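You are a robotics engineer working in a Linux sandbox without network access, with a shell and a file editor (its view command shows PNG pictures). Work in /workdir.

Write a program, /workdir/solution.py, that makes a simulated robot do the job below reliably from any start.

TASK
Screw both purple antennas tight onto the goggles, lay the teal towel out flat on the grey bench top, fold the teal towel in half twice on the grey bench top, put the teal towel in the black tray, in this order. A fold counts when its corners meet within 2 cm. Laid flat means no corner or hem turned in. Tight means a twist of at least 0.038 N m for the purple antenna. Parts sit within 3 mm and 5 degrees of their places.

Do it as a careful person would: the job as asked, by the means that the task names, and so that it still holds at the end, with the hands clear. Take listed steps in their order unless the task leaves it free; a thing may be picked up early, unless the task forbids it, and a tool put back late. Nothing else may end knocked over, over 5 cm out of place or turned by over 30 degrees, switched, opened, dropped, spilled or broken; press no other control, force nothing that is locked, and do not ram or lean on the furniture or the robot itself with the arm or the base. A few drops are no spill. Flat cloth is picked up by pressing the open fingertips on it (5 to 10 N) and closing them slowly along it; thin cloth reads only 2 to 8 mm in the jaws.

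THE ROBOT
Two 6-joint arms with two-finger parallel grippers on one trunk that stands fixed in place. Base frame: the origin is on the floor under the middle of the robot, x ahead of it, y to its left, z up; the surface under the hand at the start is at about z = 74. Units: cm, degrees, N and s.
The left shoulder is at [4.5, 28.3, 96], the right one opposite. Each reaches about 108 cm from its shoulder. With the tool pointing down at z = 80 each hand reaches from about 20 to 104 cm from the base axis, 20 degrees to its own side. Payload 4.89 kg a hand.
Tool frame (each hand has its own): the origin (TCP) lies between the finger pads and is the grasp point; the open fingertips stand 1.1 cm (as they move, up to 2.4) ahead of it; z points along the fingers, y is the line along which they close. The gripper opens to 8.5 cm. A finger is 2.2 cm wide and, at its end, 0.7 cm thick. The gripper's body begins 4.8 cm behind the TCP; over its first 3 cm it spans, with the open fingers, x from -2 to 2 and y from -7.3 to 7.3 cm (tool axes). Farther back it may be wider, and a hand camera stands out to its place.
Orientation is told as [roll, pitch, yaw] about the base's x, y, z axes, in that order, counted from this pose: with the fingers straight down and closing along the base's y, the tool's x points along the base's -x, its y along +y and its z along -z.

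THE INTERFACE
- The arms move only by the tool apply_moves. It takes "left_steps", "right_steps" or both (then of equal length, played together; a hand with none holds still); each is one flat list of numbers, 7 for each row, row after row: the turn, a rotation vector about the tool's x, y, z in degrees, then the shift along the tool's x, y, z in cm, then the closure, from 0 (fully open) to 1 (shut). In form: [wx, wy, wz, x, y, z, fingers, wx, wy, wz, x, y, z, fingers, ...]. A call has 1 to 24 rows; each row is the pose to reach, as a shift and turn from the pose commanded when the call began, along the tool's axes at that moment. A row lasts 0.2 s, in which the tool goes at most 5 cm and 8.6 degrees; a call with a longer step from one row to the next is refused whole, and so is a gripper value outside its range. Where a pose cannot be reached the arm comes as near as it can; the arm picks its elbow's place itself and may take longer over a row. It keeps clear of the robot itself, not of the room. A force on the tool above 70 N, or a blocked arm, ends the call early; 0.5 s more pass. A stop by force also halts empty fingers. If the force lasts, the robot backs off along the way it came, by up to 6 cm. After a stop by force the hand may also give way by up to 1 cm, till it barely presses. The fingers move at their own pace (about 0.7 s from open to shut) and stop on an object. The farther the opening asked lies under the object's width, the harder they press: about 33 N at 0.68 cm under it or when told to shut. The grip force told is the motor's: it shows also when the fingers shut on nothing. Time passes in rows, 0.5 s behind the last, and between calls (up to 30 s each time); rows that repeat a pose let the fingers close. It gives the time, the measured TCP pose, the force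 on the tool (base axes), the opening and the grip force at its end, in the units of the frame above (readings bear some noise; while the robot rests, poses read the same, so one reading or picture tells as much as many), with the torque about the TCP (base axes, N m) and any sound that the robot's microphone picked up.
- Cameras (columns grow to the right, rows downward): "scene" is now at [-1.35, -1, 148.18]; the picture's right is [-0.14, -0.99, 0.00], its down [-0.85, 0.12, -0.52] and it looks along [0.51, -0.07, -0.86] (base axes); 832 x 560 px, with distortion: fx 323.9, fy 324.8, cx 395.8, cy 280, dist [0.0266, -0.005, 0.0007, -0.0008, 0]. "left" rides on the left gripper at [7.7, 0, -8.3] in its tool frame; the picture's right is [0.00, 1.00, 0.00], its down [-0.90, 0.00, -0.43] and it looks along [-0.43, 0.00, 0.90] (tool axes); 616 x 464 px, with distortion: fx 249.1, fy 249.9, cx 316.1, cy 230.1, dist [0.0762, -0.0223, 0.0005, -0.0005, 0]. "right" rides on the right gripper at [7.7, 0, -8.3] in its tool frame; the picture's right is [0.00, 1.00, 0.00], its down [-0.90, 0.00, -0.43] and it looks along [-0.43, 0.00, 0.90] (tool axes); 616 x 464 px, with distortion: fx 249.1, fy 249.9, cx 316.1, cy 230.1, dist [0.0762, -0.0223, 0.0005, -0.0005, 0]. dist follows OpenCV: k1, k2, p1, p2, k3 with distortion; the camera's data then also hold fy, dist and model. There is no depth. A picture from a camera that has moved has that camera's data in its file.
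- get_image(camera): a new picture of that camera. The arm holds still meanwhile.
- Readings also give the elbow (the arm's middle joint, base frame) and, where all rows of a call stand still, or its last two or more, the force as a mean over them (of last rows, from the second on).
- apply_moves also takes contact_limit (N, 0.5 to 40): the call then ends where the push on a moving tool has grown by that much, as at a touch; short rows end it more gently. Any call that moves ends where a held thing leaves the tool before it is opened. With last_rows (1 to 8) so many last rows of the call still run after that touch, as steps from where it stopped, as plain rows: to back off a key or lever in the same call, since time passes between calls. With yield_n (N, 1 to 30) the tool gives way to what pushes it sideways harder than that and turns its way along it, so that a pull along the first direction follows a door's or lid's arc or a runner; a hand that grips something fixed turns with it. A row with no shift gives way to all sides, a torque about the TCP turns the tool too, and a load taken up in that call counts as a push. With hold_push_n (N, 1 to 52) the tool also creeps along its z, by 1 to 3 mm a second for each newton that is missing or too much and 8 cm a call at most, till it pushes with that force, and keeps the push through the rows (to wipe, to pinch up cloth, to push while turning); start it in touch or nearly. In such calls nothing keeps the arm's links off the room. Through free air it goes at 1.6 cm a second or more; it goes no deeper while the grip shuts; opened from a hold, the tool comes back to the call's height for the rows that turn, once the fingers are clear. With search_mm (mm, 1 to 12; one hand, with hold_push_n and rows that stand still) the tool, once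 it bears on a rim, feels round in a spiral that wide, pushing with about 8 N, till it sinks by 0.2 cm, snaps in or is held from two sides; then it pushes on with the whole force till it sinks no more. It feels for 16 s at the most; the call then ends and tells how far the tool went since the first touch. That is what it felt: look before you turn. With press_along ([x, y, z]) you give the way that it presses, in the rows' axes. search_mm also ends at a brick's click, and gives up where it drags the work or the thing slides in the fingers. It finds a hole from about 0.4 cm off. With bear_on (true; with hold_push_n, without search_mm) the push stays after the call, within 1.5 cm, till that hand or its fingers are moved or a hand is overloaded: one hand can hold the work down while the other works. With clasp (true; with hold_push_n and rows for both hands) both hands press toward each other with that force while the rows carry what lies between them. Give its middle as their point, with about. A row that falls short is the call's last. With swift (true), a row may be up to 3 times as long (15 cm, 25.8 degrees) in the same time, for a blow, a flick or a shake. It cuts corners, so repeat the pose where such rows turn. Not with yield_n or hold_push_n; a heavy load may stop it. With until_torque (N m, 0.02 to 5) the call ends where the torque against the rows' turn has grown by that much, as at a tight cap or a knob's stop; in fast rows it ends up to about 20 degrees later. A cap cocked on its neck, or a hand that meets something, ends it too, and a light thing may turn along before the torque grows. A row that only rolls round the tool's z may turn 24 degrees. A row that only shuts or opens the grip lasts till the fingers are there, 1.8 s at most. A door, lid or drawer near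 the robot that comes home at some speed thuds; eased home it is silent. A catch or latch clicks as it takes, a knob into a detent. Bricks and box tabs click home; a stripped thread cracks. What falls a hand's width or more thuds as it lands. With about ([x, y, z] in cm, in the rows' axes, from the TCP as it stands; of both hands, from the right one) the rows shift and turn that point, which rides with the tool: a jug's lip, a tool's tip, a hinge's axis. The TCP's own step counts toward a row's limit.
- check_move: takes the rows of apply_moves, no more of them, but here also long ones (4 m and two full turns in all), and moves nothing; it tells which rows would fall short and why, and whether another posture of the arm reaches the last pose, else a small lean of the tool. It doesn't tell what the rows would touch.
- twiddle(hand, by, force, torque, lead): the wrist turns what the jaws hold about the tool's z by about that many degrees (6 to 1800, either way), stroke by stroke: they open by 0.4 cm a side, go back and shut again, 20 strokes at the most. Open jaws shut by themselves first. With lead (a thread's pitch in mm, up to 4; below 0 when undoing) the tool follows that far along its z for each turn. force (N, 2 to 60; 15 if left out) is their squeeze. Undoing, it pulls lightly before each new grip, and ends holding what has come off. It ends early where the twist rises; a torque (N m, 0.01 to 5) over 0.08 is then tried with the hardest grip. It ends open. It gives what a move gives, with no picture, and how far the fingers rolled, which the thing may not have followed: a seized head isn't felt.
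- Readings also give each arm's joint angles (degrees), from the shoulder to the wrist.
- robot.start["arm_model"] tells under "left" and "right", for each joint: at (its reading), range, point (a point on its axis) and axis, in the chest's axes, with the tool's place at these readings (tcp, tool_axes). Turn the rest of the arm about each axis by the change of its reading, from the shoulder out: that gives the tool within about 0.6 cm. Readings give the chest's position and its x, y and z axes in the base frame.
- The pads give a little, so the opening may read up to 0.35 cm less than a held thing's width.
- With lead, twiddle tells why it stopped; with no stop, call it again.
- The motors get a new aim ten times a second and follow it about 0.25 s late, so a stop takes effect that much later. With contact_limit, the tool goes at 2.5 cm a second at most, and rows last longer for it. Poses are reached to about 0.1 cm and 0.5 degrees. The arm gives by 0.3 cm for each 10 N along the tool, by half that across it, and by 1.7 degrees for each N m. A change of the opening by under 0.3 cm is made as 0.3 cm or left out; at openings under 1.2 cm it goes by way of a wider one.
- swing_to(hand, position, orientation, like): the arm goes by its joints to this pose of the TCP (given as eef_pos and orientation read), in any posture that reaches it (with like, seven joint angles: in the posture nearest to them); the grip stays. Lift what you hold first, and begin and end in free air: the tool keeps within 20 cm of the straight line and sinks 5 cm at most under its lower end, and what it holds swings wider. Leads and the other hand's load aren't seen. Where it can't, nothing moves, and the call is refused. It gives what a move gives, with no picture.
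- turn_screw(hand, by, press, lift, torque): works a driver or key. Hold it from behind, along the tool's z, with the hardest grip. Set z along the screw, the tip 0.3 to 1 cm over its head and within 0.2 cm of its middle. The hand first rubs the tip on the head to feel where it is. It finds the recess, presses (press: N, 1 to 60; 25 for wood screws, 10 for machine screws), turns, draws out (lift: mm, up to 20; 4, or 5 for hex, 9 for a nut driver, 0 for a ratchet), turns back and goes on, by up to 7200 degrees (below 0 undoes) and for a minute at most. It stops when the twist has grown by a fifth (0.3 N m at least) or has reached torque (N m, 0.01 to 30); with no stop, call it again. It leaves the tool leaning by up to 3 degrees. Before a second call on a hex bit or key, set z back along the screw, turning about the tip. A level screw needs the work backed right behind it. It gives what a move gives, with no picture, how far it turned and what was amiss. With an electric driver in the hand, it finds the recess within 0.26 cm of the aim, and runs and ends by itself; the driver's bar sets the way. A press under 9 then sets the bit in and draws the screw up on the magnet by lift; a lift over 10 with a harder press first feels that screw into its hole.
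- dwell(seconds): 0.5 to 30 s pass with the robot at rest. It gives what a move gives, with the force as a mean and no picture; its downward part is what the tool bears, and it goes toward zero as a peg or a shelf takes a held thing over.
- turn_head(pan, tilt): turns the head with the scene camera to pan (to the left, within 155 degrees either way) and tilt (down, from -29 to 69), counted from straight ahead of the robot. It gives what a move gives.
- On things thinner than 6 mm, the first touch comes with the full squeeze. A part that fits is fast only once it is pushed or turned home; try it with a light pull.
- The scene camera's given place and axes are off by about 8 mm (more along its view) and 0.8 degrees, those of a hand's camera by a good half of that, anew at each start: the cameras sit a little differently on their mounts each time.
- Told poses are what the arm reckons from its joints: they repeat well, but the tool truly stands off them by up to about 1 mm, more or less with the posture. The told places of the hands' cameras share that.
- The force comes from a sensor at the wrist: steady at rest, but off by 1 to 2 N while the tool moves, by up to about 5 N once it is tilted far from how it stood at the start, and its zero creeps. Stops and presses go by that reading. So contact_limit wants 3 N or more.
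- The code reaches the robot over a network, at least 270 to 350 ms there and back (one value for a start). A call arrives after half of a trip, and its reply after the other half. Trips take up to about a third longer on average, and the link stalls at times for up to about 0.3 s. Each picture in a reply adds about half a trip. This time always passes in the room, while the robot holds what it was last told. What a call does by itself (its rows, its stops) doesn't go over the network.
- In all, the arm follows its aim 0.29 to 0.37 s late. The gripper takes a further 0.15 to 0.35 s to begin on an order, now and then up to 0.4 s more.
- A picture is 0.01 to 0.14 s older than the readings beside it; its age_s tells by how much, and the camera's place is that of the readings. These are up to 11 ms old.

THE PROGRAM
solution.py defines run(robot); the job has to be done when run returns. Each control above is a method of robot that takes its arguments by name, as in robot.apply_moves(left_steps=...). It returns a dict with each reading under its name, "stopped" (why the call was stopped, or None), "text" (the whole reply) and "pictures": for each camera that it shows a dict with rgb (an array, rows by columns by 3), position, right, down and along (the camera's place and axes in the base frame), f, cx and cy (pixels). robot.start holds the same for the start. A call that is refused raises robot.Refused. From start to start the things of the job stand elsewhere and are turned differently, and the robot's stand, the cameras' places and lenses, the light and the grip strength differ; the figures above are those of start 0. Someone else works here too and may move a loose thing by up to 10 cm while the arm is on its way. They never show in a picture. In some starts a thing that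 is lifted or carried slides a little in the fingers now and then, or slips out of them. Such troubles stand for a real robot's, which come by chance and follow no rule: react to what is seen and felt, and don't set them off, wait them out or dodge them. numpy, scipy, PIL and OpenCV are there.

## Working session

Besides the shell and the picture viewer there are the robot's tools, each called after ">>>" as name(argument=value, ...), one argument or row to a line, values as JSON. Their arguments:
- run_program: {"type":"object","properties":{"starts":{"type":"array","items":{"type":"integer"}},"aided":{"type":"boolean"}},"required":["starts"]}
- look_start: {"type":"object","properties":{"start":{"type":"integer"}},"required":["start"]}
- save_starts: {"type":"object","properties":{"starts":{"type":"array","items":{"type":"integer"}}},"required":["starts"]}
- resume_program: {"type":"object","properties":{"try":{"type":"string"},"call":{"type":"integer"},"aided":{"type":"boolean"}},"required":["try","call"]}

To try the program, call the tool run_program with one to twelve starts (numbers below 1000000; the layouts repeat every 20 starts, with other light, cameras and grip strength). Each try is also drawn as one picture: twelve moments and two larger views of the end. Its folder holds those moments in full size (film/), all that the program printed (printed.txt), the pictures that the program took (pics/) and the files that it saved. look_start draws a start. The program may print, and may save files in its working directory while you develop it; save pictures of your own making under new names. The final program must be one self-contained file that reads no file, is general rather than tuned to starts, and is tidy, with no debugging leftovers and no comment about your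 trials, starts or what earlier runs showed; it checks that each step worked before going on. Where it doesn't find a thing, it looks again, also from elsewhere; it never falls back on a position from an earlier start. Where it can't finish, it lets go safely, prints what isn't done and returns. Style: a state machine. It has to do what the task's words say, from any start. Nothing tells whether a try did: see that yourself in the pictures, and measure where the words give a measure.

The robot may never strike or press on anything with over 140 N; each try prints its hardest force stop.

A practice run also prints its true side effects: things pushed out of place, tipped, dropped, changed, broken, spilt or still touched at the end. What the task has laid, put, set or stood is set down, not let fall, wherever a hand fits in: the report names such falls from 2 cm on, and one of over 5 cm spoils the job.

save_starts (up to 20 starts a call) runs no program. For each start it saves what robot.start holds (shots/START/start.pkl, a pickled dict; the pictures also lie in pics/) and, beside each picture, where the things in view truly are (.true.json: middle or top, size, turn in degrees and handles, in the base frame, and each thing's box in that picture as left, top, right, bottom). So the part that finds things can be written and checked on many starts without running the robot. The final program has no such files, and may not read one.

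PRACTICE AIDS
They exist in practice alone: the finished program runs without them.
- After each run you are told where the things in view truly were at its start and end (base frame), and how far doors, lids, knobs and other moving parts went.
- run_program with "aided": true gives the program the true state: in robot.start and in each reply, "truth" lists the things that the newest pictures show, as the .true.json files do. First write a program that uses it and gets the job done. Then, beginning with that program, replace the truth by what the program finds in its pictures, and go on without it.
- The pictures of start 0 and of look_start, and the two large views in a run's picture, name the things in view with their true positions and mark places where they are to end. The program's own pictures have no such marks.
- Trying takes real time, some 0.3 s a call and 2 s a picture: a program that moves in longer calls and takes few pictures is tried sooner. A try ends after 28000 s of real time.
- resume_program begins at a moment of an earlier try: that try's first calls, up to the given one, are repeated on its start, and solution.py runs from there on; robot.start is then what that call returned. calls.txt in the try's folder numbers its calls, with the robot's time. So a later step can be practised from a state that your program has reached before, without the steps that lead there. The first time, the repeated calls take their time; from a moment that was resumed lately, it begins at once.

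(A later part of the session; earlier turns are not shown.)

```bash
cd /workdir; cat src/h_main.py src/f_antenna.py
```

```text
# ---------------------------------------------------------------- the job

STEPS = ("screw the antennas on", "lay the towel flat", "fold the towel twice", "put the towel in the tray")


class Job:
    """The state machine. Each state is a method that returns the next state, the last one None."""

    MOST_STATES, MOST_SETBACKS = 90, 14

    def __init__(self, robot):
        self.robot, self.arms = robot, Arms(robot)
        self.site = Site(self.arms)
        self.antennas, self.cloth = None, TowelWork(self.arms, self.site)
        self.undone = list(STEPS)
        self.antenna = self.place = self.stud = self.towel = None
        self.setbacks = self.misses = self.lays = self.bunches = self.folds = 0

    def run(self):
        state = self.prepare
        for _ in range(self.MOST_STATES):
            log("STATE", state.__name__, "t %.0f" % self.arms.reading["t"])  # dev
            try:
                state = state()
            except (Setback, self.robot.Refused) as trouble:
                log("SETBACK", trouble, brief(self.arms, LEFT), brief(self.arms, RIGHT), ants(self.arms), tw(self.arms)); self.arms.view("scene")  # dev
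                print("setback:", str(trouble)[:70])
                self.setbacks += 1
                state = self.recover if self.setbacks <= self.MOST_SETBACKS else None
            if state is None:
                break
        self.finish()

    def working_on_towel(self):
        return STEPS[0] not in self.undone

    # Setting out, recovering and ending.

    def prepare(self):
        arms, site = self.arms, self.site
        for hand in HANDS:
            if not arms.calibrate(hand):
                arms.mount.pop(hand)
        arms.move(self.cloth.park(LEFT))
        site.survey()
        site.feel_top(site.free_spot())
        self.antennas = AntennaWork(arms, site)
        return self.choose_antenna

    def let_go(self):
        self.arms.rest(hands=HANDS)
        (self.antennas if self.antennas and not self.working_on_towel() else self.cloth).let_go()

    def recover(self):
        self.let_go()
        if self.antennas is None:
            return self.prepare
        if self.undone == [STEPS[3]]:
            self.arms.move(self.cloth.park(LEFT))
            return self.check_tray
        return self.inspect if self.working_on_towel() else self.survey

    def finish(self):
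        try:
            self.let_go()
            self.arms.move({**self.cloth.park(LEFT), **self.cloth.park(RIGHT)})
        except (Setback, self.robot.Refused) as trouble:
            print("the hands could not be parked:", trouble)
        print("not done: " + ", ".join(self.undone) if self.undone else "the job is done")

    # The antennas.

    def survey(self):
        self.site.survey()
        return self.choose_antenna

    def choose_antenna(self):
        site, goggles = self.site, self.site.goggles
        if self.stud is not None:
            self.stud = min(goggles.studs, key=lambda stud: norm(stud - self.stud))
            if not any(stud is self.stud for stud in goggles.bare):
                return self.take_seated
            self.stud = None
        if not goggles.bare:
            self.undone, self.misses = list(STEPS[1:]), 0
            self.place = site.teal.mean(axis=0) if len(site.teal) else self.cloth.lane()
            return self.inspect
        self.antennas.spot = site.free_spot()
        self.place = min(site.caps, key=lambda cap: norm(cap - self.antennas.spot), default=goggles.middle)
        return self.examine

    def examine(self):
        site, work = self.site, self.antennas
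        self.antenna = work.examine(self.place, self.misses)
        if self.antenna is None:
            self.misses += 1
            self.place = site.search("a loose antenna", lambda view: min(
                find_caps(view, site.z, site.goggles), key=lambda cap: norm(cap - self.place), default=None), self.place, 26.0)
            return self.survey if self.misses % 3 == 0 else self.examine
        if self.antenna.slope > 65.0:
            return self.seat
        return self.stand if work.ready_to_stand(self.antenna) else self.fetch

    def fetch(self):
        self.antennas.fetch(self.antenna, self.setbacks)
        self.place = self.antennas.spot
        return self.examine

    def stand(self):
        self.antennas.stand(self.antenna)
        self.place = self.antennas.spot
        return self.examine

    def seat(self):
        work = self.antennas
        foot = work.take_upright(self.antenna)
        rims = work.seen_in_hand(self.arms.view(RIGHT))
        self.stud = work.locate_stud(rims)
        work.seat(self.stud, foot, rims)
        return self.tighten

    def take_seated(self):
        self.antennas.take_upright(self.antennas.locate_seated(self.stud))
        return self.tighten

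    def tighten(self):
        self.antennas.screw()
        self.stud = None
        return self.survey

    # The towel.

    def inspect(self):
        """See how far the towel has come; whatever is not as it should be is spread anew."""
        self.towel = towel = self.cloth.look(self.place)
        self.undone = list(STEPS[1:])
        if towel is None:
            return self.retrieve
        self.place = towel.middle
        seen(towel, self.folds)  # dev
        if self.folds == 2 and towel.lies_quartered():
            self.undone = list(STEPS[3:])
            return self.stow
        if self.folds >= 1 and towel.lies_halved():
            self.undone = list(STEPS[2:])
            return self.fold_again
        self.folds = 0
        if towel.lies_flat():
            self.undone = list(STEPS[2:])
            return self.fold_once
        return self.spread

    def retrieve(self):
        self.folds = self.lays = self.misses = 0
        self.cloth.retrieve(self.place)
        self.place = self.cloth.lane() - (0.0, 12.0)
        return self.inspect

    def spread(self):
        """Lay the towel by a long hem if one shows, else open it by a tip; after a miss try the next best way."""
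        cloth = self.cloth
        hem = self.towel.hem_to_lay_by(trust_folds=self.lays == 0) if self.lays < 3 else None
        ways = ([hem] if hem else []) + cloth.free_corners(self.towel)[:2]
        if self.misses >= len(ways):
            return self.retrieve
        way = ways[self.misses]
        self.place, self.lays, self.misses = cloth.lane(), self.lays + 1 if way is hem else 0, self.misses + 1
        if way is hem:
            cloth.lay_flat(*hem)
        else:
            cloth.open_heap(way)
        self.misses = 0
        return self.inspect

    def fold_once(self):
        strip = self.cloth.fold_once(self.towel, choosy=self.bunches < 2)
        if strip is None:
            self.place, self.bunches = self.cloth.lane(), self.bunches + 1
        else:
            self.place, self.folds, self.lays, self.bunches = strip, 1, 0, 0
        return self.inspect

    def fold_again(self):
        self.place = self.cloth.fold_again(self.towel) + (TOWEL_SHORT / 4, -TOWEL_LONG / 4)
        self.folds = 2
        return self.inspect

    def stow(self):
        self.cloth.stow(self.towel)
        return self.check_tray

    def check_tray(self):
        site = self.site
        site.find_tray_again()
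        towel = Towel.seen(self.arms.view(RIGHT), site.z + 1.5)
        if towel is None or norm(towel.middle - site.tray) > TRAY_LONG:
            return self.inspect
        seen(towel, "tray"); log("TRAY", (towel.middle - site.tray).round(1), site.in_tray(towel.ring))  # dev
        if site.in_tray(towel.ring) and towel.lies_quartered(leeway=0.8):
            self.undone = []
            return None
        self.undone, self.place = list(STEPS[1:]), towel.middle
        return self.retrieve


def run(robot):
    Job(robot).run()


# ---------------------------------------------------------------- handling the antennas

class Antenna:
    """A loose antenna: the middles of its cap and of its nut, and the views that showed them."""

    def __init__(self, cap, nut, views):
        self.cap, self.nut, self.views = cap, nut, views
        self.axis = unit(cap - nut)
        self.bearing = azimuth(self.axis)
        self.slope = float(np.degrees(np.arcsin(self.axis[2])))

    def clutter(self, z):
        """The places round it that neither view shows as bare bench."""
        places = grid(self.cap[:2], 8.0, 0.1).reshape(-1, 2)
        bare = np.any([view.look_up(view.clutter(), places, z + 0.3) < 0.5 for view in self.views], axis=0)
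        along, across = ((places - self.cap[:2]) @ heading(self.bearing + angle) for angle in (0.0, 90.0))
        own = (along < 1.45) & (along > -norm((self.cap - self.nut)[:2]) - 1.15) & (np.abs(across) < 1.15)
        return places[~bare & ~own]

    def grips(self, z):
        """Ways to take it from above as (place, yaw, opening), those that leave the fingers most room first."""
        way, aside = heading(self.bearing), heading(self.bearing + 90.0)
        choices = [(self.cap[:2] + slide * way + shift * aside, self.bearing + skew, 3.1,
                    0.3 * abs(slide) + 0.6 * abs(shift) + 0.012 * abs(skew))
                   for slide in (0.0, 0.4, -0.4, 0.8) for shift in (0.0, 0.35, -0.35) for skew in (0, 15, -15, 30, -30)]
        if abs(self.slope) < 15.0:
            choices += [(self.cap[:2] - 1.3 * way + shift * aside, self.bearing + 90.0, ANTENNA_LENGTH + 1.4, 0.45 + 0.6 * abs(shift))
                        for shift in (0.0, 0.35, -0.35)]
        clutter = self.clutter(z)

        def merit(choice):
            place, yaw, opening, cost = choice
            beyond = np.abs((clutter - place) @ np.array([heading(yaw), heading(yaw + 90.0)]).T) - (PAD_HALF_WIDTH, opening / 2 + 0.8)
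            gaps = np.linalg.norm(np.maximum(beyond, 0.0), axis=1)
            return gaps.min(initial=0.8) - min(0.01 * np.sum(gaps == 0), 2.0) - cost

        return [choice[:3] for choice in sorted(choices, key=merit, reverse=True)]


class AntennaWork:
    """Brings an antenna to a free spot, stands it on its nut, takes it from above and screws it onto a stud."""

    LAID_BEARING = 90.0
    CARRY = 10.5
    GRIP_OVER_FOOT = 5.0

    def __init__(self, arms, site):
        self.arms, self.site, self.spot = arms, site, site.free_spot()

    def lift(self, height):
        aim = self.arms.aim[RIGHT]
        self.arms.move({RIGHT: aim.but(at(aim.position, max(aim.position[2], self.site.z + height)))})

    def look_twice(self, place, height, opening, wrist_turns):
        """Two views from opposite sides; the errors of the camera's mount cancel between them."""
        arms, views = self.arms, []
        for wrist_turn in wrist_turns:
            position = at(place, self.site.z + height)
            arms.move({RIGHT: arms.upright(RIGHT, position, arms.facing(RIGHT, position) + wrist_turn, opening)})
            views.append(arms.view(RIGHT))
        return views

    def examine(self, place, attempt=0):
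        """The loose antenna at about this place, or None."""
        arms, z = self.arms, self.site.z
        first = 90.0 + (0.0, 60.0, -60.0)[attempt % 3]
        turns = sorted((first, first - 180.0), key=lambda t: abs(t - arms.wrist_turn(RIGHT, arms.aim[RIGHT].position, arms.yaw(RIGHT))))
        views = self.look_twice(place, 13.0, JAW_MAX, turns)
        caps = [cap for cap in sightings(views, "purple") if norm(cap[:2] - place) < 4.0 and -1.0 < cap[2] - z < 7.0]
        if not caps:
            return None
        cap = min(caps, key=lambda cap: norm(cap[:2] - place) + 0.3 * abs(cap[2] - z))
        nuts = sightings(views, "gold")
        if cap[2] - z > 2.6 and any(norm((nut - cap)[:2]) < 0.7 for nut in nuts):
            log("EXAM stands", cap.round(2), ants(arms))  # dev
            return Antenna(at(cap, z + CAP_OVER_FOOT), at(cap, z + CAP_OVER_FOOT - CAP_TO_NUT), views)
        nut = min(nuts, key=lambda nut: abs(norm(nut - cap) - CAP_TO_NUT), default=None)
        log("EXAM", cap.round(2), None if nut is None else nut.round(2), ants(arms))  # dev
        if nut is None or abs(norm(nut - cap) - CAP_TO_NUT) > 1.0:
            return None
        low = min(cap[2] - CAP_WIDTH / 2, nut[2] - 0.65)
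        settle = (z - low) * UP if low < z + 1.2 else 0.0
        return Antenna(cap + settle, nut + settle, views)

    def close_on(self, *widths):
        """Shut the jaws gently and make sure that they hold something of one of these widths."""
        self.arms.jaws({RIGHT: min(widths[0], self.arms.aim[RIGHT].opening) - 0.7}, rows=4)
        self.arms.jaws({RIGHT: 0.0})
        log("  closed", brief(self.arms, RIGHT))  # dev
        self.confirm(*widths)

    def confirm(self, *widths):
        if not any(-0.45 < self.arms.width(RIGHT) - width < 0.5 for width in widths):
            raise Setback("the antenna is not in the fingers")

    def set_down(self, pose, opening):
        """Lower what is held till it meets the bench, at about this pose, and let go."""
        arms = self.arms
        arms.move({RIGHT: [pose.but(at(pose.position, arms.aim[RIGHT].position[2])), pose.but(shift=1.0 * UP)]}, step=3.5)
        held = arms.holds(RIGHT)
        if not arms.touch(RIGHT, 2.0) or not held:
            raise Setback("the antenna was not set down")
        log("  set down %.2f" % (arms.measured(RIGHT).position[2] - pose.position[2]), brief(arms, RIGHT))  # dev
        arms.jaws({RIGHT: arms.width(RIGHT)})
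        arms.jaws({RIGHT: opening}, rows=6)
        self.lift(13.0)

    def fetch(self, antenna, attempt):
        """Take a lying antenna from above and lay it down at the free spot, turned for the next grip."""
        arms, z = self.arms, self.site.z
        grips = antenna.grips(z)
        place, yaw, opening = grips[(0, 0, 6, 15, 30)[attempt % 5]]
        endwise = opening > ANTENNA_LENGTH
        turning = wrap(self.LAID_BEARING - antenna.bearing if endwise else self.LAID_BEARING - yaw)
        yaw, turning = min(((yaw + flip, turning - share * turning) for flip in (0.0, 180.0) for share in (0.0, 0.5)),
                           key=lambda choice: max(abs(arms.wrist_turn(RIGHT, place, choice[0])),
                                                  abs(arms.wrist_turn(RIGHT, self.spot, sum(choice))), 160.0))
        axes = arms.upright(RIGHT, at(place, z + 3.0), yaw, opening).axes
        tips = at(place, max(antenna.cap[2] - CAP_WIDTH / 2, z) + 0.25)
        grip = Pose(tips - tip_length(opening - 1.4) * axes[:, 2] + PAD_HALF_WIDTH * abs(axes[2, 0]) * UP
                    + opening / 2 * abs(axes[2, 1]) * UP, axes, opening)
        log("FETCH", (place - antenna.cap[:2]).round(1), "skew %.0f open %.1f slope %.0f" % (wrap(yaw - antenna.bearing, 180), opening, antenna.slope))  # dev
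        arms.move({RIGHT: [grip.but(grip.position - run * axes[:, 2]) for run in (10.0, 6.0)]})
        if arms.play(arms.paths({RIGHT: grip}, 0.5), contact_limit=4.0):
            if arms.measured(RIGHT).position[2] > grip.position[2] + 0.6:
                raise Setback("the fingers met something beside the antenna")
            arms.move({RIGHT: arms.aim[RIGHT].but(shift=0.15 * UP)})
        width = ANTENNA_LENGTH if endwise else CAP_WIDTH
        self.close_on(width)
        grip = arms.aim[RIGHT]
        self.lift(self.CARRY + TIP_SHUT)
        self.confirm(width)
        level = turn(np.cross(UP, antenna.axis), antenna.slope * (abs(antenna.slope) > 15.0))
        swing = turn(UP, turning) @ level
        self.set_down(Pose(at(self.spot, z + CAP_WIDTH / 2) + swing @ (grip.position - antenna.cap), swing @ grip.axes, 0.0),
                      width + 1.8)

    def ready_to_stand(self, antenna):
        return (norm(antenna.cap[:2] - self.spot) < 3.5 and abs(antenna.slope) < 15.0
                and abs(wrap(antenna.bearing - self.LAID_BEARING)) < 30.0)

    def stand(self, antenna):
        """Take the cap with the fingers slanting toward the nut, turn the antenna upright and stand it on the spot."""
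        arms, z = self.arms, self.site.z
        axes = attitude(antenna.bearing, 45.0, antenna.bearing + 180.0)
        grip = Pose(at(antenna.cap, z + 0.25) - axes @ (-PAD_HALF_WIDTH, 0.0, TIP_SHUT), axes, 3.6)
        arms.move({RIGHT: [grip.but(shift=9.0 * UP), grip.but(shift=2.0 * UP)]})
        if arms.play(arms.paths({RIGHT: grip}, 0.5), contact_limit=4.0):
            arms.move({RIGHT: arms.aim[RIGHT].but(shift=0.2 * UP)})
        self.close_on(CAP_WIDTH)
        grip = arms.measured(RIGHT, 0.0)
        swing = turn(np.cross(at(heading(antenna.bearing), 0.0), UP), 90.0 - LYING_SLOPE)
        upright = Pose(at(self.spot, z + CAP_OVER_FOOT) + swing @ (grip.position - at(antenna.cap, z + CAP_WIDTH / 2)),
                       swing @ grip.axes, 0.0)
        arms.move({RIGHT: [grip.but(shift=4.0 * UP), upright.but(shift=3.0 * UP)]})
        self.confirm(CAP_WIDTH)
        self.set_down(upright, 4.4)

    def seen_in_hand(self, view):
        """How far ahead of the TCP the held antenna shows the lower rims of its cap and of its nut."""
        pose, found = self.arms.measured(RIGHT), []
        for paint, runs, radius in (("purple", np.arange(0.5, 3.8, 0.02), CAP_WIDTH / 2), ("gold", np.arange(3.0, 6.3, 0.02), 0.65)):
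            line = pose.position + radius * pose.axes[:, 0] + runs[:, None] * pose.axes[:, 2]
            painted = runs[sample(view.paint(paint).astype(np.float32), view.project(line)) > 0.5]
            if len(painted) < 10:
                raise Setback("the antenna cannot be seen in the hand")
            found.append(painted.max())
        return np.array(found)

    def take_upright(self, antenna):
        """Take a standing antenna from above; returns where its foot is in the tool frame."""
        arms = self.arms
        foot = antenna.cap - CAP_OVER_FOOT * UP
        grip = Pose(foot + self.GRIP_OVER_FOOT * UP, attitude(arms.yaw(RIGHT)), 3.4)
        arms.move({RIGHT: grip.but(shift=3.5 * UP)})
        if arms.play(arms.paths({RIGHT: grip}, 0.5), contact_limit=4.0):
            raise Setback("the fingers met the standing antenna")
        self.centre(np.array([0.0, 0.0, self.GRIP_OVER_FOOT]), foot)
        self.close_on(CAP_WIDTH)
        pose = arms.measured(RIGHT)
        return pose.axes.T @ (foot - pose.position) * (1.0, 0.0, 1.0)

    def centre(self, point, place):
        """Bring a point of the tool frame right over a place."""
        arms = self.arms
        for _ in range(3):
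            pose = arms.measured(RIGHT)
            off = place[:2] - (pose.position + pose.axes @ point)[:2]
            if norm(off) < 0.04:
                return
            arms.move({RIGHT: arms.aim[RIGHT].but(shift=at(off, 0.0))})

    def locate_stud(self, rims):
        """The exact place of a bare stud; rims is how the held antenna showed at first."""
        site = self.site
        self.lift(self.CARRY + self.GRIP_OVER_FOOT)
        for attempt in range(3):
            if attempt:
                site.goggles = site.search("the goggles", lambda view: find_goggles(view, site.z), site.goggles.middle, 26.0)
            for stud in site.goggles.bare[:1]:
                views = self.look_twice(stud, STUD_TOP + self.GRIP_OVER_FOOT + 5.0, 0.0, (-15.0, 165.0))
                self.confirm(CAP_WIDTH)
                log("  rims", rims.round(2), self.seen_in_hand(views[-1]).round(2))  # dev
                if np.any(np.abs(self.seen_in_hand(views[-1]) - rims) > (0.25, 0.5)):
                    raise Setback("the antenna has slid in the fingers")
                for point in sightings(views, "gold"):
                    if norm(point[:2] - stud) < 2.5 and abs(point[2] - site.z - STUD_TOP + 0.5) < 1.2:
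                        log("STUD", point.round(2), true_studs(self.arms))  # dev
                        return point[:2]
        raise Setback("no bare stud can be seen")

    def seat(self, stud, foot, rims):
        """Set the held antenna's nut over a stud; foot is its end in the tool frame."""
        arms, top = self.arms, self.site.z + STUD_TOP
        axes = attitude(arms.yaw(RIGHT))
        arms.move({RIGHT: Pose(at(stud, top + 0.7) - axes @ foot, axes, 0.0)}, step=2.0)
        self.centre(foot, stud)
        arms.touch(RIGHT, 1.8)
        for feeling in ({}, {"search_mm": 3.0}):
            arms.play({RIGHT: [arms.aim[RIGHT]] * 8}, hold_push_n=5.0, **feeling)
            slid = self.seen_in_hand(arms.view(RIGHT))[0] - rims[0]
            sunk = top - (arms.measured(RIGHT).position[2] - foot[2] - slid)
            log("SEAT sunk %.2f slid %.2f" % (sunk, slid), brief(arms, RIGHT), ants(arms))  # dev
            if 0.3 < sunk < 0.95:
                return
        self.unscrew()
        raise Setback("the nut did not go over the stud")

    def locate_seated(self, stud):
        """The antenna that stands on the stud at about this place."""
        height = self.site.z + SEATED_FOOT + CAP_OVER_FOOT
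        views = self.look_twice(stud, SEATED_FOOT + 13.0, JAW_MAX, (-15.0, 165.0))
        for cap in sightings(views, "purple"):
            if norm(cap[:2] - stud) < 2.5 and abs(cap[2] - height) < 1.5:
                return Antenna(at(cap, height), at(cap, height - CAP_TO_NUT), views)
        raise Setback("no antenna stands on the stud")

    # Screwing.

    def twist(self):
        return self.arms.reading["right_torque"][2]

    def roll(self, angles, **options):
        """Turn the held antenna in, bearing down so that the goggles stay put; returns why that ended early."""
        aim = self.arms.aim[RIGHT]
        rows = [aim.but(axes=aim.axes @ turn(UP, angle)) for angle in angles]
        return self.arms.play({RIGHT: rows}, hold_push_n=4.0, **options)

    def tighten(self, idle):
        """Turn on in small steps till the twist stands well over the idle reading; returns whether it did."""
        twists = [0.0]
        for _ in range(5):
            self.roll((2.5, 5.0, 5.0, 5.0, 5.0))
            twists.append(self.twist() - idle)
            if np.mean(twists[-2:]) > TIGHT_TWIST:
                log("TIGHT", np.round(twists, 3), ants(self.arms))  # dev
                return True
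        log("NOT TIGHT", np.round(twists, 3), ants(self.arms))  # dev
        return False

    def screw(self):
        """Run the seated antenna down in long strokes and tighten it."""
        arms, idle = self.arms, []
        for _ in range(3):
            arms.rest()
            idle.append(self.twist())
        for _ in range(7):
            tight = self.roll(np.linspace(12.0, 288.0, 24), until_torque=0.04) and self.tighten(np.mean(idle))
            log("  stroke", brief(arms, RIGHT)[:110], arms.reading["right_torque"], ants(arms))  # dev
            arms.jaws({RIGHT: 3.0})
            if tight:
                self.lift(STUD_TOP + self.CARRY)
                return
            idle.append(self.twist())
            aim = arms.aim[RIGHT]
            back = arms.wrist_turn(RIGHT, aim.position, arms.yaw(RIGHT)) - 165.0
            arms.move({RIGHT: aim.but(axes=aim.axes @ turn(UP, back))})
            idle.append(self.twist())
            self.close_on(CAP_WIDTH)
            idle.append(self.twist())
        self.unscrew()
        raise Setback("the antenna does not come tight")

    def unscrew(self):
        """Undo whatever thread has caught, so that the antenna can be lifted without the goggles."""
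        self.arms.note(self.arms.robot.twiddle(hand=RIGHT, by=-1400.0, lead=-THREAD_LEAD_MM), [RIGHT])

    def let_go(self):
        """Put what the hand may hold down at the free spot, and rise with open jaws."""
        arms, z = self.arms, self.site.z
        if arms.holds(RIGHT):
            self.lift(self.CARRY + self.GRIP_OVER_FOOT)
            arms.move({RIGHT: [arms.aim[RIGHT].but(at(self.spot, z + height)) for height in (self.CARRY + self.GRIP_OVER_FOOT, 7.0)]})
            arms.touch(RIGHT, 5.0)
        arms.jaws({RIGHT: min(arms.width(RIGHT) + 1.5, JAW_MAX)}, rows=4)
        self.lift(14.0)
```

```bash
cd /workdir; cat src/d_cloth.py src/e_site.py; cat dev/e50.py; cat dev/util.py
```

```text
# ---------------------------------------------------------------- seeing the towel

class Corner:
    """A tip of the towel's outline, with the way into the cloth."""

    def __init__(self, tip, inward, angle=90.0):
        self.tip, self.inward, self.angle = np.array(tip, float), unit(inward), angle


class Towel:
    """What one picture shows of the towel as it lies at a height."""

    SPACING = 0.1

    def __init__(self, view, z):
        self.view, self.z = view, z
        paint = cv2.morphologyEx(view.paint("teal").astype(np.uint8), cv2.MORPH_CLOSE, np.ones((3, 3), np.uint8))
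        paint = cv2.GaussianBlur(cv2.morphologyEx(paint, cv2.MORPH_OPEN, np.ones((3, 3), np.uint8)) * 255, (0, 0), 0.9)
        fine = cv2.resize(paint, None, fx=3, fy=3, interpolation=cv2.INTER_LINEAR) > 175
        contours = cv2.findContours(fine.astype(np.uint8), cv2.RETR_EXTERNAL, cv2.CHAIN_APPROX_NONE)[0]
        contours = [c for c in contours if cv2.contourArea(c) > 2000]
        if not contours:
            raise Setback("the towel is not in view")
        pixels = (max(contours, key=cv2.contourArea)[:, 0] - 1.0) / 3
        self.whole = bool(np.all(pixels > 2) and np.all(pixels < np.array(paint.shape[::-1]) - 3))
        ring = view.on_plane(pixels, z)
        self.area = cv2.contourArea(ring.astype(np.float32), oriented=True)
        if self.area < 0:
            ring, self.area = ring[::-1], -self.area
        ring = ndimage.gaussian_filter1d(ring, 2.0, axis=0, mode="wrap")
        arc = np.concatenate([[0], np.cumsum(np.minimum(np.linalg.norm(np.diff(ring, axis=0), axis=1), 2.0))])
        even = np.arange(0, arc[-1], self.SPACING)
        self.ring = np.column_stack([np.interp(even, arc, ring[:, 0]), np.interp(even, arc, ring[:, 1])])
        self.middle = (self.ring.min(axis=0) + self.ring.max(axis=0)) / 2

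    @classmethod
    def seen(cls, view, z):
        """The towel in this view, or None."""
        try:
            return cls(view, z)
        except Setback:
            return None

    def distance(self, points):
        """How far points lie from the outline."""
        return spatial.cKDTree(self.ring).query(points)[0]

    def corners(self, chord=4.0):
        """The outline's outward corners."""
        count = int(chord / self.SPACING)
        ahead, behind = np.roll(self.ring, -count, axis=0) - self.ring, np.roll(self.ring, count, axis=0) - self.ring
        first = np.degrees(np.arctan2(ahead[:, 1], ahead[:, 0]))
        angle = (np.degrees(np.arctan2(behind[:, 1], behind[:, 0])) - first) % 360
        sharpest = angle == ndimage.minimum_filter1d(angle, 2 * count + 1, mode="wrap")
        return [Corner(self.ring[k], heading(first[k] + angle[k] / 2), angle[k])
                for k in np.flatnonzero(sharpest & (angle < 135))]

    def corner_near(self, expected, within=3.0):
        """The tip that points the same way as an expected corner and lies near it."""
        offsets = self.ring - expected.tip
        near = offsets[np.linalg.norm(offsets, axis=1) < within + 3.0]
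        if len(near) > 20:
            across = heading(azimuth(expected.inward) + 90)
            depth = near @ expected.inward
            cap = near[depth < depth.min() + 1.2] @ across
            tip = expected.tip + depth.min() * expected.inward + (cap.min() + cap.max()) / 2 * across
            if norm(tip - expected.tip) < within and np.ptp(cap) < 7.0:
                return Corner(tip, expected.inward, expected.angle)
        raise Setback("a corner of the towel is not where it was")

    def frame(self):
        """The corners, anticlockwise, of the four straight sides that fit the outline best."""
        box = cv2.boxPoints(cv2.minAreaRect(self.ring.astype(np.float32))).astype(float)
        if cv2.contourArea(box.astype(np.float32), oriented=True) < 0:
            box = box[::-1]
        lines = []
        for start, end in zip(box, np.roll(box, -1, axis=0)):
            along, inward = unit(end - start), heading(azimuth(end - start) + 90)
            run, depth = (self.ring - start) @ along / norm(end - start), (self.ring - start) @ inward
            side = (run > 0.15) & (run < 0.85) & (depth < 4.0)
            slope, gap = np.polyfit(run[side], depth[side], 1) if side.sum() > 20 else (0.0, 0.0)
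            lines.append((start + gap * inward, end - start + slope * inward))
        return np.array([p + u * np.linalg.solve(np.column_stack([u, -v]), q - p)[0]
                         for (p, u), (q, v) in zip(lines[-1:] + lines[:-1], lines)])

    def stray(self, frame):
        """How far the outline strays from a frame at the worst."""
        border = frame.astype(np.float32)
        return max(abs(cv2.pointPolygonTest(border, tuple(map(float, p)), True)) for p in self.ring[::5])

    def shade(self, places):
        """How much darker the cloth is at these places than around them."""
        brightness = np.log(self.view.light)
        return sample(ndimage.gaussian_filter(brightness, 4.0) - brightness, self.view.project(raised(places, self.z)))

    def hem_shows(self, start, end):
        """The share of a line along which a hem shows, as the outline or as a shadow on cloth below."""
        line = start + np.linspace(0.1, 0.9, 40)[:, None] * (end - start)
        strip = line[:, None] + np.linspace(-2.8, 2.8, 29)[:, None] * heading(azimuth(end - start) + 90)
        inside = self.distance(strip) > 0.8
        return float(np.mean(((self.shade(strip) * inside).max(axis=1) > 0.03) | (self.distance(line) < 1.6)))

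    def creased(self, frame, margin=2.2):
        """The area within a frame, away from its sides, that the shadows of hems and creases cover."""
        first, second = frame[1] - frame[0], frame[3] - frame[0]
        a, b = np.meshgrid(*(np.arange(margin, norm(side) - margin, 0.25) / norm(side) for side in (first, second)))
        places = frame[0] + a[..., None] * first + b[..., None] * second
        places += (a * b)[..., None] * (frame[2] - frame[1] - second)
        return float(np.sum(self.shade(places) > 0.04)) * 0.25 ** 2

    def lies_as(self, short, long, slack, stray, cut):
        """Whether the outline is that of a rectangle of this size, none of whose corners is cut short."""
        frame = self.frame()
        return bool(np.all(np.abs(np.sort(sides_of(frame)) - (short, short, long, long)) < slack)
                    and self.stray(frame) < stray and self.distance(frame).max() < cut)

    def lies_flat(self):
        return (self.lies_as(TOWEL_SHORT, TOWEL_LONG - 1.0, 3.0, 2.8, 1.8) and self.area > 0.93 * TOWEL_SHORT * TOWEL_LONG
                and self.creased(self.frame()) < 4.0)

    def lies_halved(self):
        return self.lies_as(TOWEL_SHORT / 2 + 0.5, TOWEL_LONG, 2.0, 1.4, 1.7)

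    def lies_quartered(self, leeway=0.0):
        return self.lies_as(TOWEL_SHORT / 2 + 0.5, TOWEL_LONG / 2 + 0.3, 2.1 + 2 * leeway, 1.2 + leeway, 1.5 + leeway)

    def soundest_hem(self):
        """Of a nearly open towel, the corners of the long side that is least cut short."""
        frame = self.frame()
        corners = [corner_of(frame, k) for k in range(4)]
        for corner in corners:
            corner.tip = self.ring[np.argmin(self.ring @ corner.inward)]
        gaps = np.maximum(self.distance(frame), 1.3)
        k = min(range(4), key=lambda k: max(gaps[k], gaps[(k + 1) % 4])
                + 0.5 * abs(norm(corners[k].tip - corners[(k + 1) % 4].tip) - TOWEL_LONG))
        return corners[k], corners[(k + 1) % 4]

    def long_hems(self):
        """Pairs of corners that a long hem joins, the cloth to the left of the way from first to second."""
        corners, hems = self.corners(), []
        for first, second in itertools.permutations(corners, 2):
            way = azimuth(second.tip - first.tip)
            leans = wrap(azimuth(first.inward) - way), wrap(way + 180 - azimuth(second.inward))
            fits = abs(norm(second.tip - first.tip) - TOWEL_LONG) < 3.5 and all(-5 < lean < 75 for lean in leans)
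            if fits and any(c.angle > 75 and abs(lean - c.angle / 2) < 14 for c, lean in zip((first, second), leans)):
                hems.append((self.hem_shows(first.tip, second.tip), first, second))
        return sorted(hems, key=lambda hem: -hem[0])

    def hem_to_lay_by(self, trust_folds):
        """The corners of a long hem by which the towel can be laid flat, or None."""
        if self.area > 0.85 * TOWEL_SHORT * TOWEL_LONG:
            return self.soundest_hem()
        hems = [hem for hem in self.long_hems() if hem[0] > 0.6 and trust_folds]
        return max(hems, key=lambda hem: hem[0] - 0.01 * (abs(hem[1].angle - 90) + abs(hem[2].angle - 90)))[1:] if hems else None


def sides_of(frame):
    return np.linalg.norm(np.roll(frame, -1, axis=0) - frame, axis=1)


def corner_of(frame, k):
    return Corner(frame[k % 4], unit(frame[(k + 1) % 4] - frame[k % 4]) + unit(frame[(k - 1) % 4] - frame[k % 4]))


def right_end(frame, length):
    """The index of the frame's corner that begins its right-hand end, an end between sides of this length."""
    ends = [k for k in range(4) if abs(sides_of(frame)[k - 1] - length) < 3.5]
    return min(ends, key=lambda k: frame[k, 1] + frame[(k + 1) % 4, 1])


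# ---------------------------------------------------------------- seeing the bench and what stands on it

def share(values):
    """The mean of values, of which those out of sight count as nought."""
    return float(np.mean(np.nan_to_num(values)))


class Goggles:
    """The goggles, known by their two studs; bare holds those that bear no antenna."""

    def __init__(self, studs, bare):
        self.studs, self.bare = studs, bare
        self.along = unit(studs[1] - studs[0])
        self.forward = heading(azimuth(self.along) - 90.0)
        self.middle = (studs[0] + studs[1]) / 2 - STUD_FORWARD * self.forward

    def outline(self, angles=np.arange(0, 360, 9), margin=0.0):
        angles = np.radians(angles)[:, None]
        return (self.middle + (GOGGLES_LONG / 2 + margin) * np.cos(angles) * self.along
                + (GOGGLES_SHORT / 2 + margin) * np.sin(angles) * self.forward)


def find_goggles(view, z):
    """Two studs, bare or capped, that stand on white with a black strap behind them."""
    capped = view.places("purple", z + SEATED_FOOT + CAP_OVER_FOOT - 0.2)
    bare = [place for place in view.places("gold", z + STUD_TOP - 0.5) if all(norm(place - c) > 1.6 for c in capped)]
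    ring = np.array([heading(angle) for angle in range(0, 360, 20)])
    on_white = [(place, is_bare) for places, is_bare in ((bare, True), (capped, False)) for place in places
                if share(view.look_up(view.light > 1.2 * view.grey, place + 1.3 * ring, z + GOGGLES_TOP)) > 0.4]
    black, best, least = view.blackness(), None, 0.45
    for pair in itertools.permutations(on_white, 2):
        if abs(norm(pair[0][0] - pair[1][0]) - STUD_GAP) < 1.2:
            goggles = Goggles([place for place, _ in pair], [place for place, is_bare in pair if is_bare])
            strap = np.array([goggles.outline(np.arange(215, 326, 5), margin) for margin in np.arange(-1.6, 0.7, 0.25)])
            merit = share(np.nan_to_num(view.look_up(black, strap, z + 2.5)).max(axis=0))
            if merit > least:
                best, least = goggles, merit
    return best


def tray_rim(middle, bearing, margin=0.0):
    """Points along the four sides of the tray's rim."""
    run = np.linspace(-0.9, 0.9, 25)[:, None]
    along, across = (TRAY_LONG / 2 + margin) * heading(bearing), (TRAY_SHORT / 2 + margin) * heading(bearing + 90.0)
    return middle + np.array([along + run * across, across + run * along, -along + run * across, -across + run * along])


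def find_tray(view, z):
    """The middle and the bearing of the black rectangle that the tray's rim draws."""
    cell, black = 0.5, view.blackness()
    places = grid(view.position[:2] + (8.0, 0.0), 50.0, cell)
    plan = np.nan_to_num(view.look_up(black, places, z + TRAY_HEIGHT)).astype(np.float32)
    guesses = []
    for bearing in range(-90, 90, 3):
        kernel = np.zeros((91, 91), np.float32)
        for margin, weight in ((-0.2, 0.01), (0.9, -0.006)):
            np.add.at(kernel, tuple(np.round(tray_rim(0.0, bearing, margin).reshape(-1, 2).T / cell).astype(int) + 45), weight)
        fit = cv2.filter2D(plan, -1, kernel, borderType=cv2.BORDER_CONSTANT)
        guesses.append((fit.max(), *places.reshape(-1, 2)[fit.argmax()], bearing))
    _, *middle, bearing = max(guesses)
    sides = sorted(map(share, view.look_up(black, tray_rim(middle, bearing, -0.2), z + TRAY_HEIGHT)))
    return (np.array(middle), float(bearing)) if sides[1] > 0.55 and max(guesses)[0] > 0.33 else None


def find_front(view, z, behind):
    """The x, short of a place on the bench, at which the floor gives way to the lighter top all along."""
    places = grid(behind + (-34.0, 18.0), 32.0, 0.25)
    plan = view.look_up(np.log(view.light), places, z)
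    steps = np.median(np.nan_to_num(plan[4:] - plan[:-4]), axis=1)
    k = int(np.argmax(ndimage.uniform_filter1d(steps, 3)))
    return float(places[k + 2, 0, 0]) if steps[k] > 0.12 else None


def find_paint(view, name, z):
    """The places that a large thing of this paint covers."""
    places = grid(view.position[:2], 60.0, 0.5)
    return places[ndimage.binary_opening(view.look_up(view.paint(name), places, z + 1.8) > 0.5, np.ones((4, 4)))]


def find_caps(view, z, goggles):
    """The places of the antennas that are not on the goggles."""
    return [view.on_plane(spot, z + CAP_WIDTH / 2)[0] for spot in view.spots("purple", 20)
            if all(norm(view.on_plane(spot, z + SEATED_FOOT + CAP_OVER_FOOT)[0] - stud) > 1.6 for stud in goggles.studs)]


class Site:
    """Finds the bench and the things that stand on it, and the lane that they leave for the towel."""

    LOOKOUTS = ((37, -20), (52, -40), (66, -25), (42, 0), (42, -55), (62, -55), (62, 0), (80, -25), (32, -15))

    def __init__(self, arms):
        self.arms, self.z = arms, BENCH_ABOUT
        self.parking = {LEFT: (40.0, 60.0), RIGHT: (45.0, -28.0)}

    def views(self, near=None, height=33.0):
        """The right hand's pictures, first of a likely place, then from one lookout after the other."""
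        arms = self.arms
        for place in ([] if near is None else [near]) + list(self.LOOKOUTS):
            pose = arms.upright(RIGHT, at(place, self.z + height), 0.0, 0.0 if arms.holds(RIGHT) else JAW_MAX)
            risen = arms.aim[RIGHT].but(at(arms.aim[RIGHT].position, max(arms.aim[RIGHT].position[2], self.z + 14.0)))
            arms.move({RIGHT: [risen, pose]})
            yield arms.view(RIGHT)

    def search(self, what, find, near=None, height=33.0):
        for view in self.views(near, height):
            found = find(view)
            if found is not None:
                return found
        raise Setback(what + " cannot be seen")

    def survey(self):
        goggles = front = tray = None
        wood = teal = np.zeros((0, 2))
        caps = []
        for count, view in enumerate(self.views()):
            goggles, tray = goggles or find_goggles(view, self.z), tray or find_tray(view, self.z)
            if goggles:
                front = front or find_front(view, self.z, goggles.middle)
                wood = max(wood, [place for place in find_paint(view, "wood", self.z) if norm(place - goggles.middle) < 40.0], key=len)
                teal = max(teal, find_paint(view, "teal", self.z), key=len)
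                caps = max(caps, find_caps(view, self.z, goggles), key=len)
            if goggles and front and tray and (count > 1 or len(wood) > 100 and len(caps) >= len(goggles.bare)):
                break
        else:
            raise Setback("the goggles, the tray or the bench's edge cannot be seen")
        self.goggles, self.front, (self.tray, self.tray_heading) = goggles, front, tray
        self.wood, self.teal, self.caps = wood, teal, caps
        self.near = max(front + 3.5, 37.0)
        self.right = max(self.obstacles()[:, 1].max() + 10.0, -8.0)
        self.parking[RIGHT] = (45.0, min(-28.0, self.right - 35.0))

    def find_tray_again(self):
        """Look at the tray from right above it."""
        self.tray, self.tray_heading = self.search("the tray", lambda view: find_tray(view, self.z), self.tray - (1.0, 0.0))

    def in_tray(self, places):
        inside = np.abs((places - self.tray) @ np.array([heading(self.tray_heading), heading(self.tray_heading + 90.0)]).T)
        return bool(np.all(inside < (TRAY_LONG / 2 + 0.5, TRAY_SHORT / 2 + 0.5)))

    def obstacles(self):
        return np.vstack([self.goggles.outline(), *self.wood, *tray_rim(self.tray, self.tray_heading)])

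    def clearance(self, place):
        return float(np.linalg.norm(self.obstacles() - place, axis=1).min())

    def free_spot(self):
        """A place behind the other things at which the right hand has room to lean to either side."""
        others = np.vstack([self.obstacles(), self.teal, *self.caps])
        spots = [np.array([self.front + depth, self.tray[1] + aside]) for depth in range(36, 56, 2) for aside in range(0, 26, 2)]
        spots = [spot for spot in spots if self.arms.reaches(RIGHT, at(spot + (3.0, 0.0), self.z + 16.0))]
        if not spots:
            raise Setback("no free place of the bench is within reach")
        return max(spots, key=lambda spot: min(np.linalg.norm(others - spot, axis=1).min(), 10.0)
                   - 0.05 * norm(spot - self.goggles.middle))

    def feel_top(self, place):
        """Learn the bench's height by touching it."""
        arms = self.arms
        above = arms.upright(RIGHT, at(place, self.z + 14.0), 0.0, 0.0)
        arms.move({RIGHT: [above, above.but(at(place, self.z + TIP_SHUT + 2.0))]})
        touched = arms.touch(RIGHT, 4.0)
        z = arms.measured(RIGHT).position[2] - TIP_SHUT
        arms.move({RIGHT: above})
        if not touched:
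            raise Setback("the bench's top was not felt")
        self.z = z
def run(robot):
    try: Job(robot).run()
    except Exception as e:
        import traceback; log(traceback.format_exc()); print("EXC", e)

# ---- dev helpers
import pickle, os
def things(r, name):
    return [o for o in r.get("truth", []) if o["name"] == name]
def log(*a):
    with open("log.txt", "a") as f: print(*a, file=f)
def brief(A, h):
    r = A.reading
    return "t %.1f %s %s F %s w %.2f gf %.1f %s" % (r["t"], r[h + "_eef_pos"], r[h + "_orientation"], r[h + "_ft_force"], r[h + "_gripper_width"], r[h + "_grasp_force"], (r["stopped"] or "")[:150])
def tw(A):
    t = things(A.reading, "teal towel")
    return (t[0]["own_corners"], t[0]["lies_open"], t[0]["top_z"]) if t else None
def ants(A):
    return [(o["centre"], o["yaw"], o["tilt"]) for o in things(A.reading, "purple antenna") + things(A.reading, "video goggles")]
def true_studs(A):
    return [(np.array(o["centre"][:2]) + k * 5.45 * heading(o["yaw"]) + 3.4 * heading(o["yaw"] - 90)).round(2) for o in things(A.reading, "video goggles") for k in (1, -1)]
def corners_now(A): return np.array(tw(A)[0])
class Rep:
    def __init__(s, A, origin, way, across):
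        c = corners_now(A); s.A, s.o, s.w, s.a = A, origin, way, across
        u = (c[:, :2] - origin) @ way; i = np.argsort(-u); lo = sorted(i[:2], key=lambda k: c[k, 2]); hi = sorted(i[2:], key=lambda k: -c[k, 2])
        s.order = [lo[0], lo[1], hi[0], hi[1]]
    def __call__(s, name):
        c = corners_now(s.A); log(name, " ".join("%s(%.1f %.1f %.1f)" % (n, (c[i, :2] - s.o) @ s.w, (c[i, :2] - s.o) @ s.a, c[i, 2] - 74) for n, i in zip("CDBA", s.order)), "max %.1f" % spatial.distance.pdist(c[:, :2]).max(), tw(s.A)[1:], "F %.1f" % norm(s.A.force(LEFT)))
class Rep2:
    def __init__(s, A, layers):
        c = corners_now(A); s.A = A; i = np.argsort(-c[:, 1]); key = (lambda k: c[k, 0]) if layers == 1 else (lambda k: c[k, 2])
        s.order = sorted(i[:2], key=key) + sorted(i[2:], key=key); s.names = ("Ln", "Lf", "Rn", "Rf") if layers == 1 else "CDAB"
        if layers == 2 and hasattr(A, "low"): s.order = sorted(i[:2], key=lambda k: k not in A.low) + sorted(i[2:], key=lambda k: k not in A.low)
    def __call__(s, name, origin=None):
        c = corners_now(s.A); o = c[:, :2].mean(axis=0) if origin is None else origin
        if name == "HANG" and s.names != "CDAB": s.A.low = list(np.argsort(c[:, 0])[:2])
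        log(name, " ".join("%s(%.1f %.1f %.1f)" % (n, *(c[i, :2] - o), c[i, 2] - 74) for n, i in zip(s.names, s.order)), "m%.1f" % spatial.distance.pdist(c[:, :2]).max(), tw(s.A)[1:])
LAYOUTS = [[31.5, -10.3], [41.7, -35.2], [49.7, -9.7], [45.1, -24.2], [49.9, -23.1], [35.6, -13.6], [35.1, -13.2], [40.3, -16.4], [43.9, -14.4], [41.3, -12.8], [47.6, -18.3], [46.4, -28.5], [30.9, -9.5], [43.9, -18.8], [49.6, -26.7], [31.9, -14.1], [39.0, -25.7], [35.4, -25.6], [53.7, -29.3], [55.5, -4.1]]
def layout(s0): return int(np.argmin(np.linalg.norm(np.array(LAYOUTS) - things(s0, 'video goggles')[0]['centre'][:2], axis=1)))
def seen(t, tag):
    f = t.frame(); log("SEEN", tag, sides_of(f).round(1), "stray %.1f cut" % t.stray(f), t.distance(f).round(1), "creased %.1f area %.0f" % (t.creased(f), t.area), [round(h[0], 2) for h in t.long_hems()])
```

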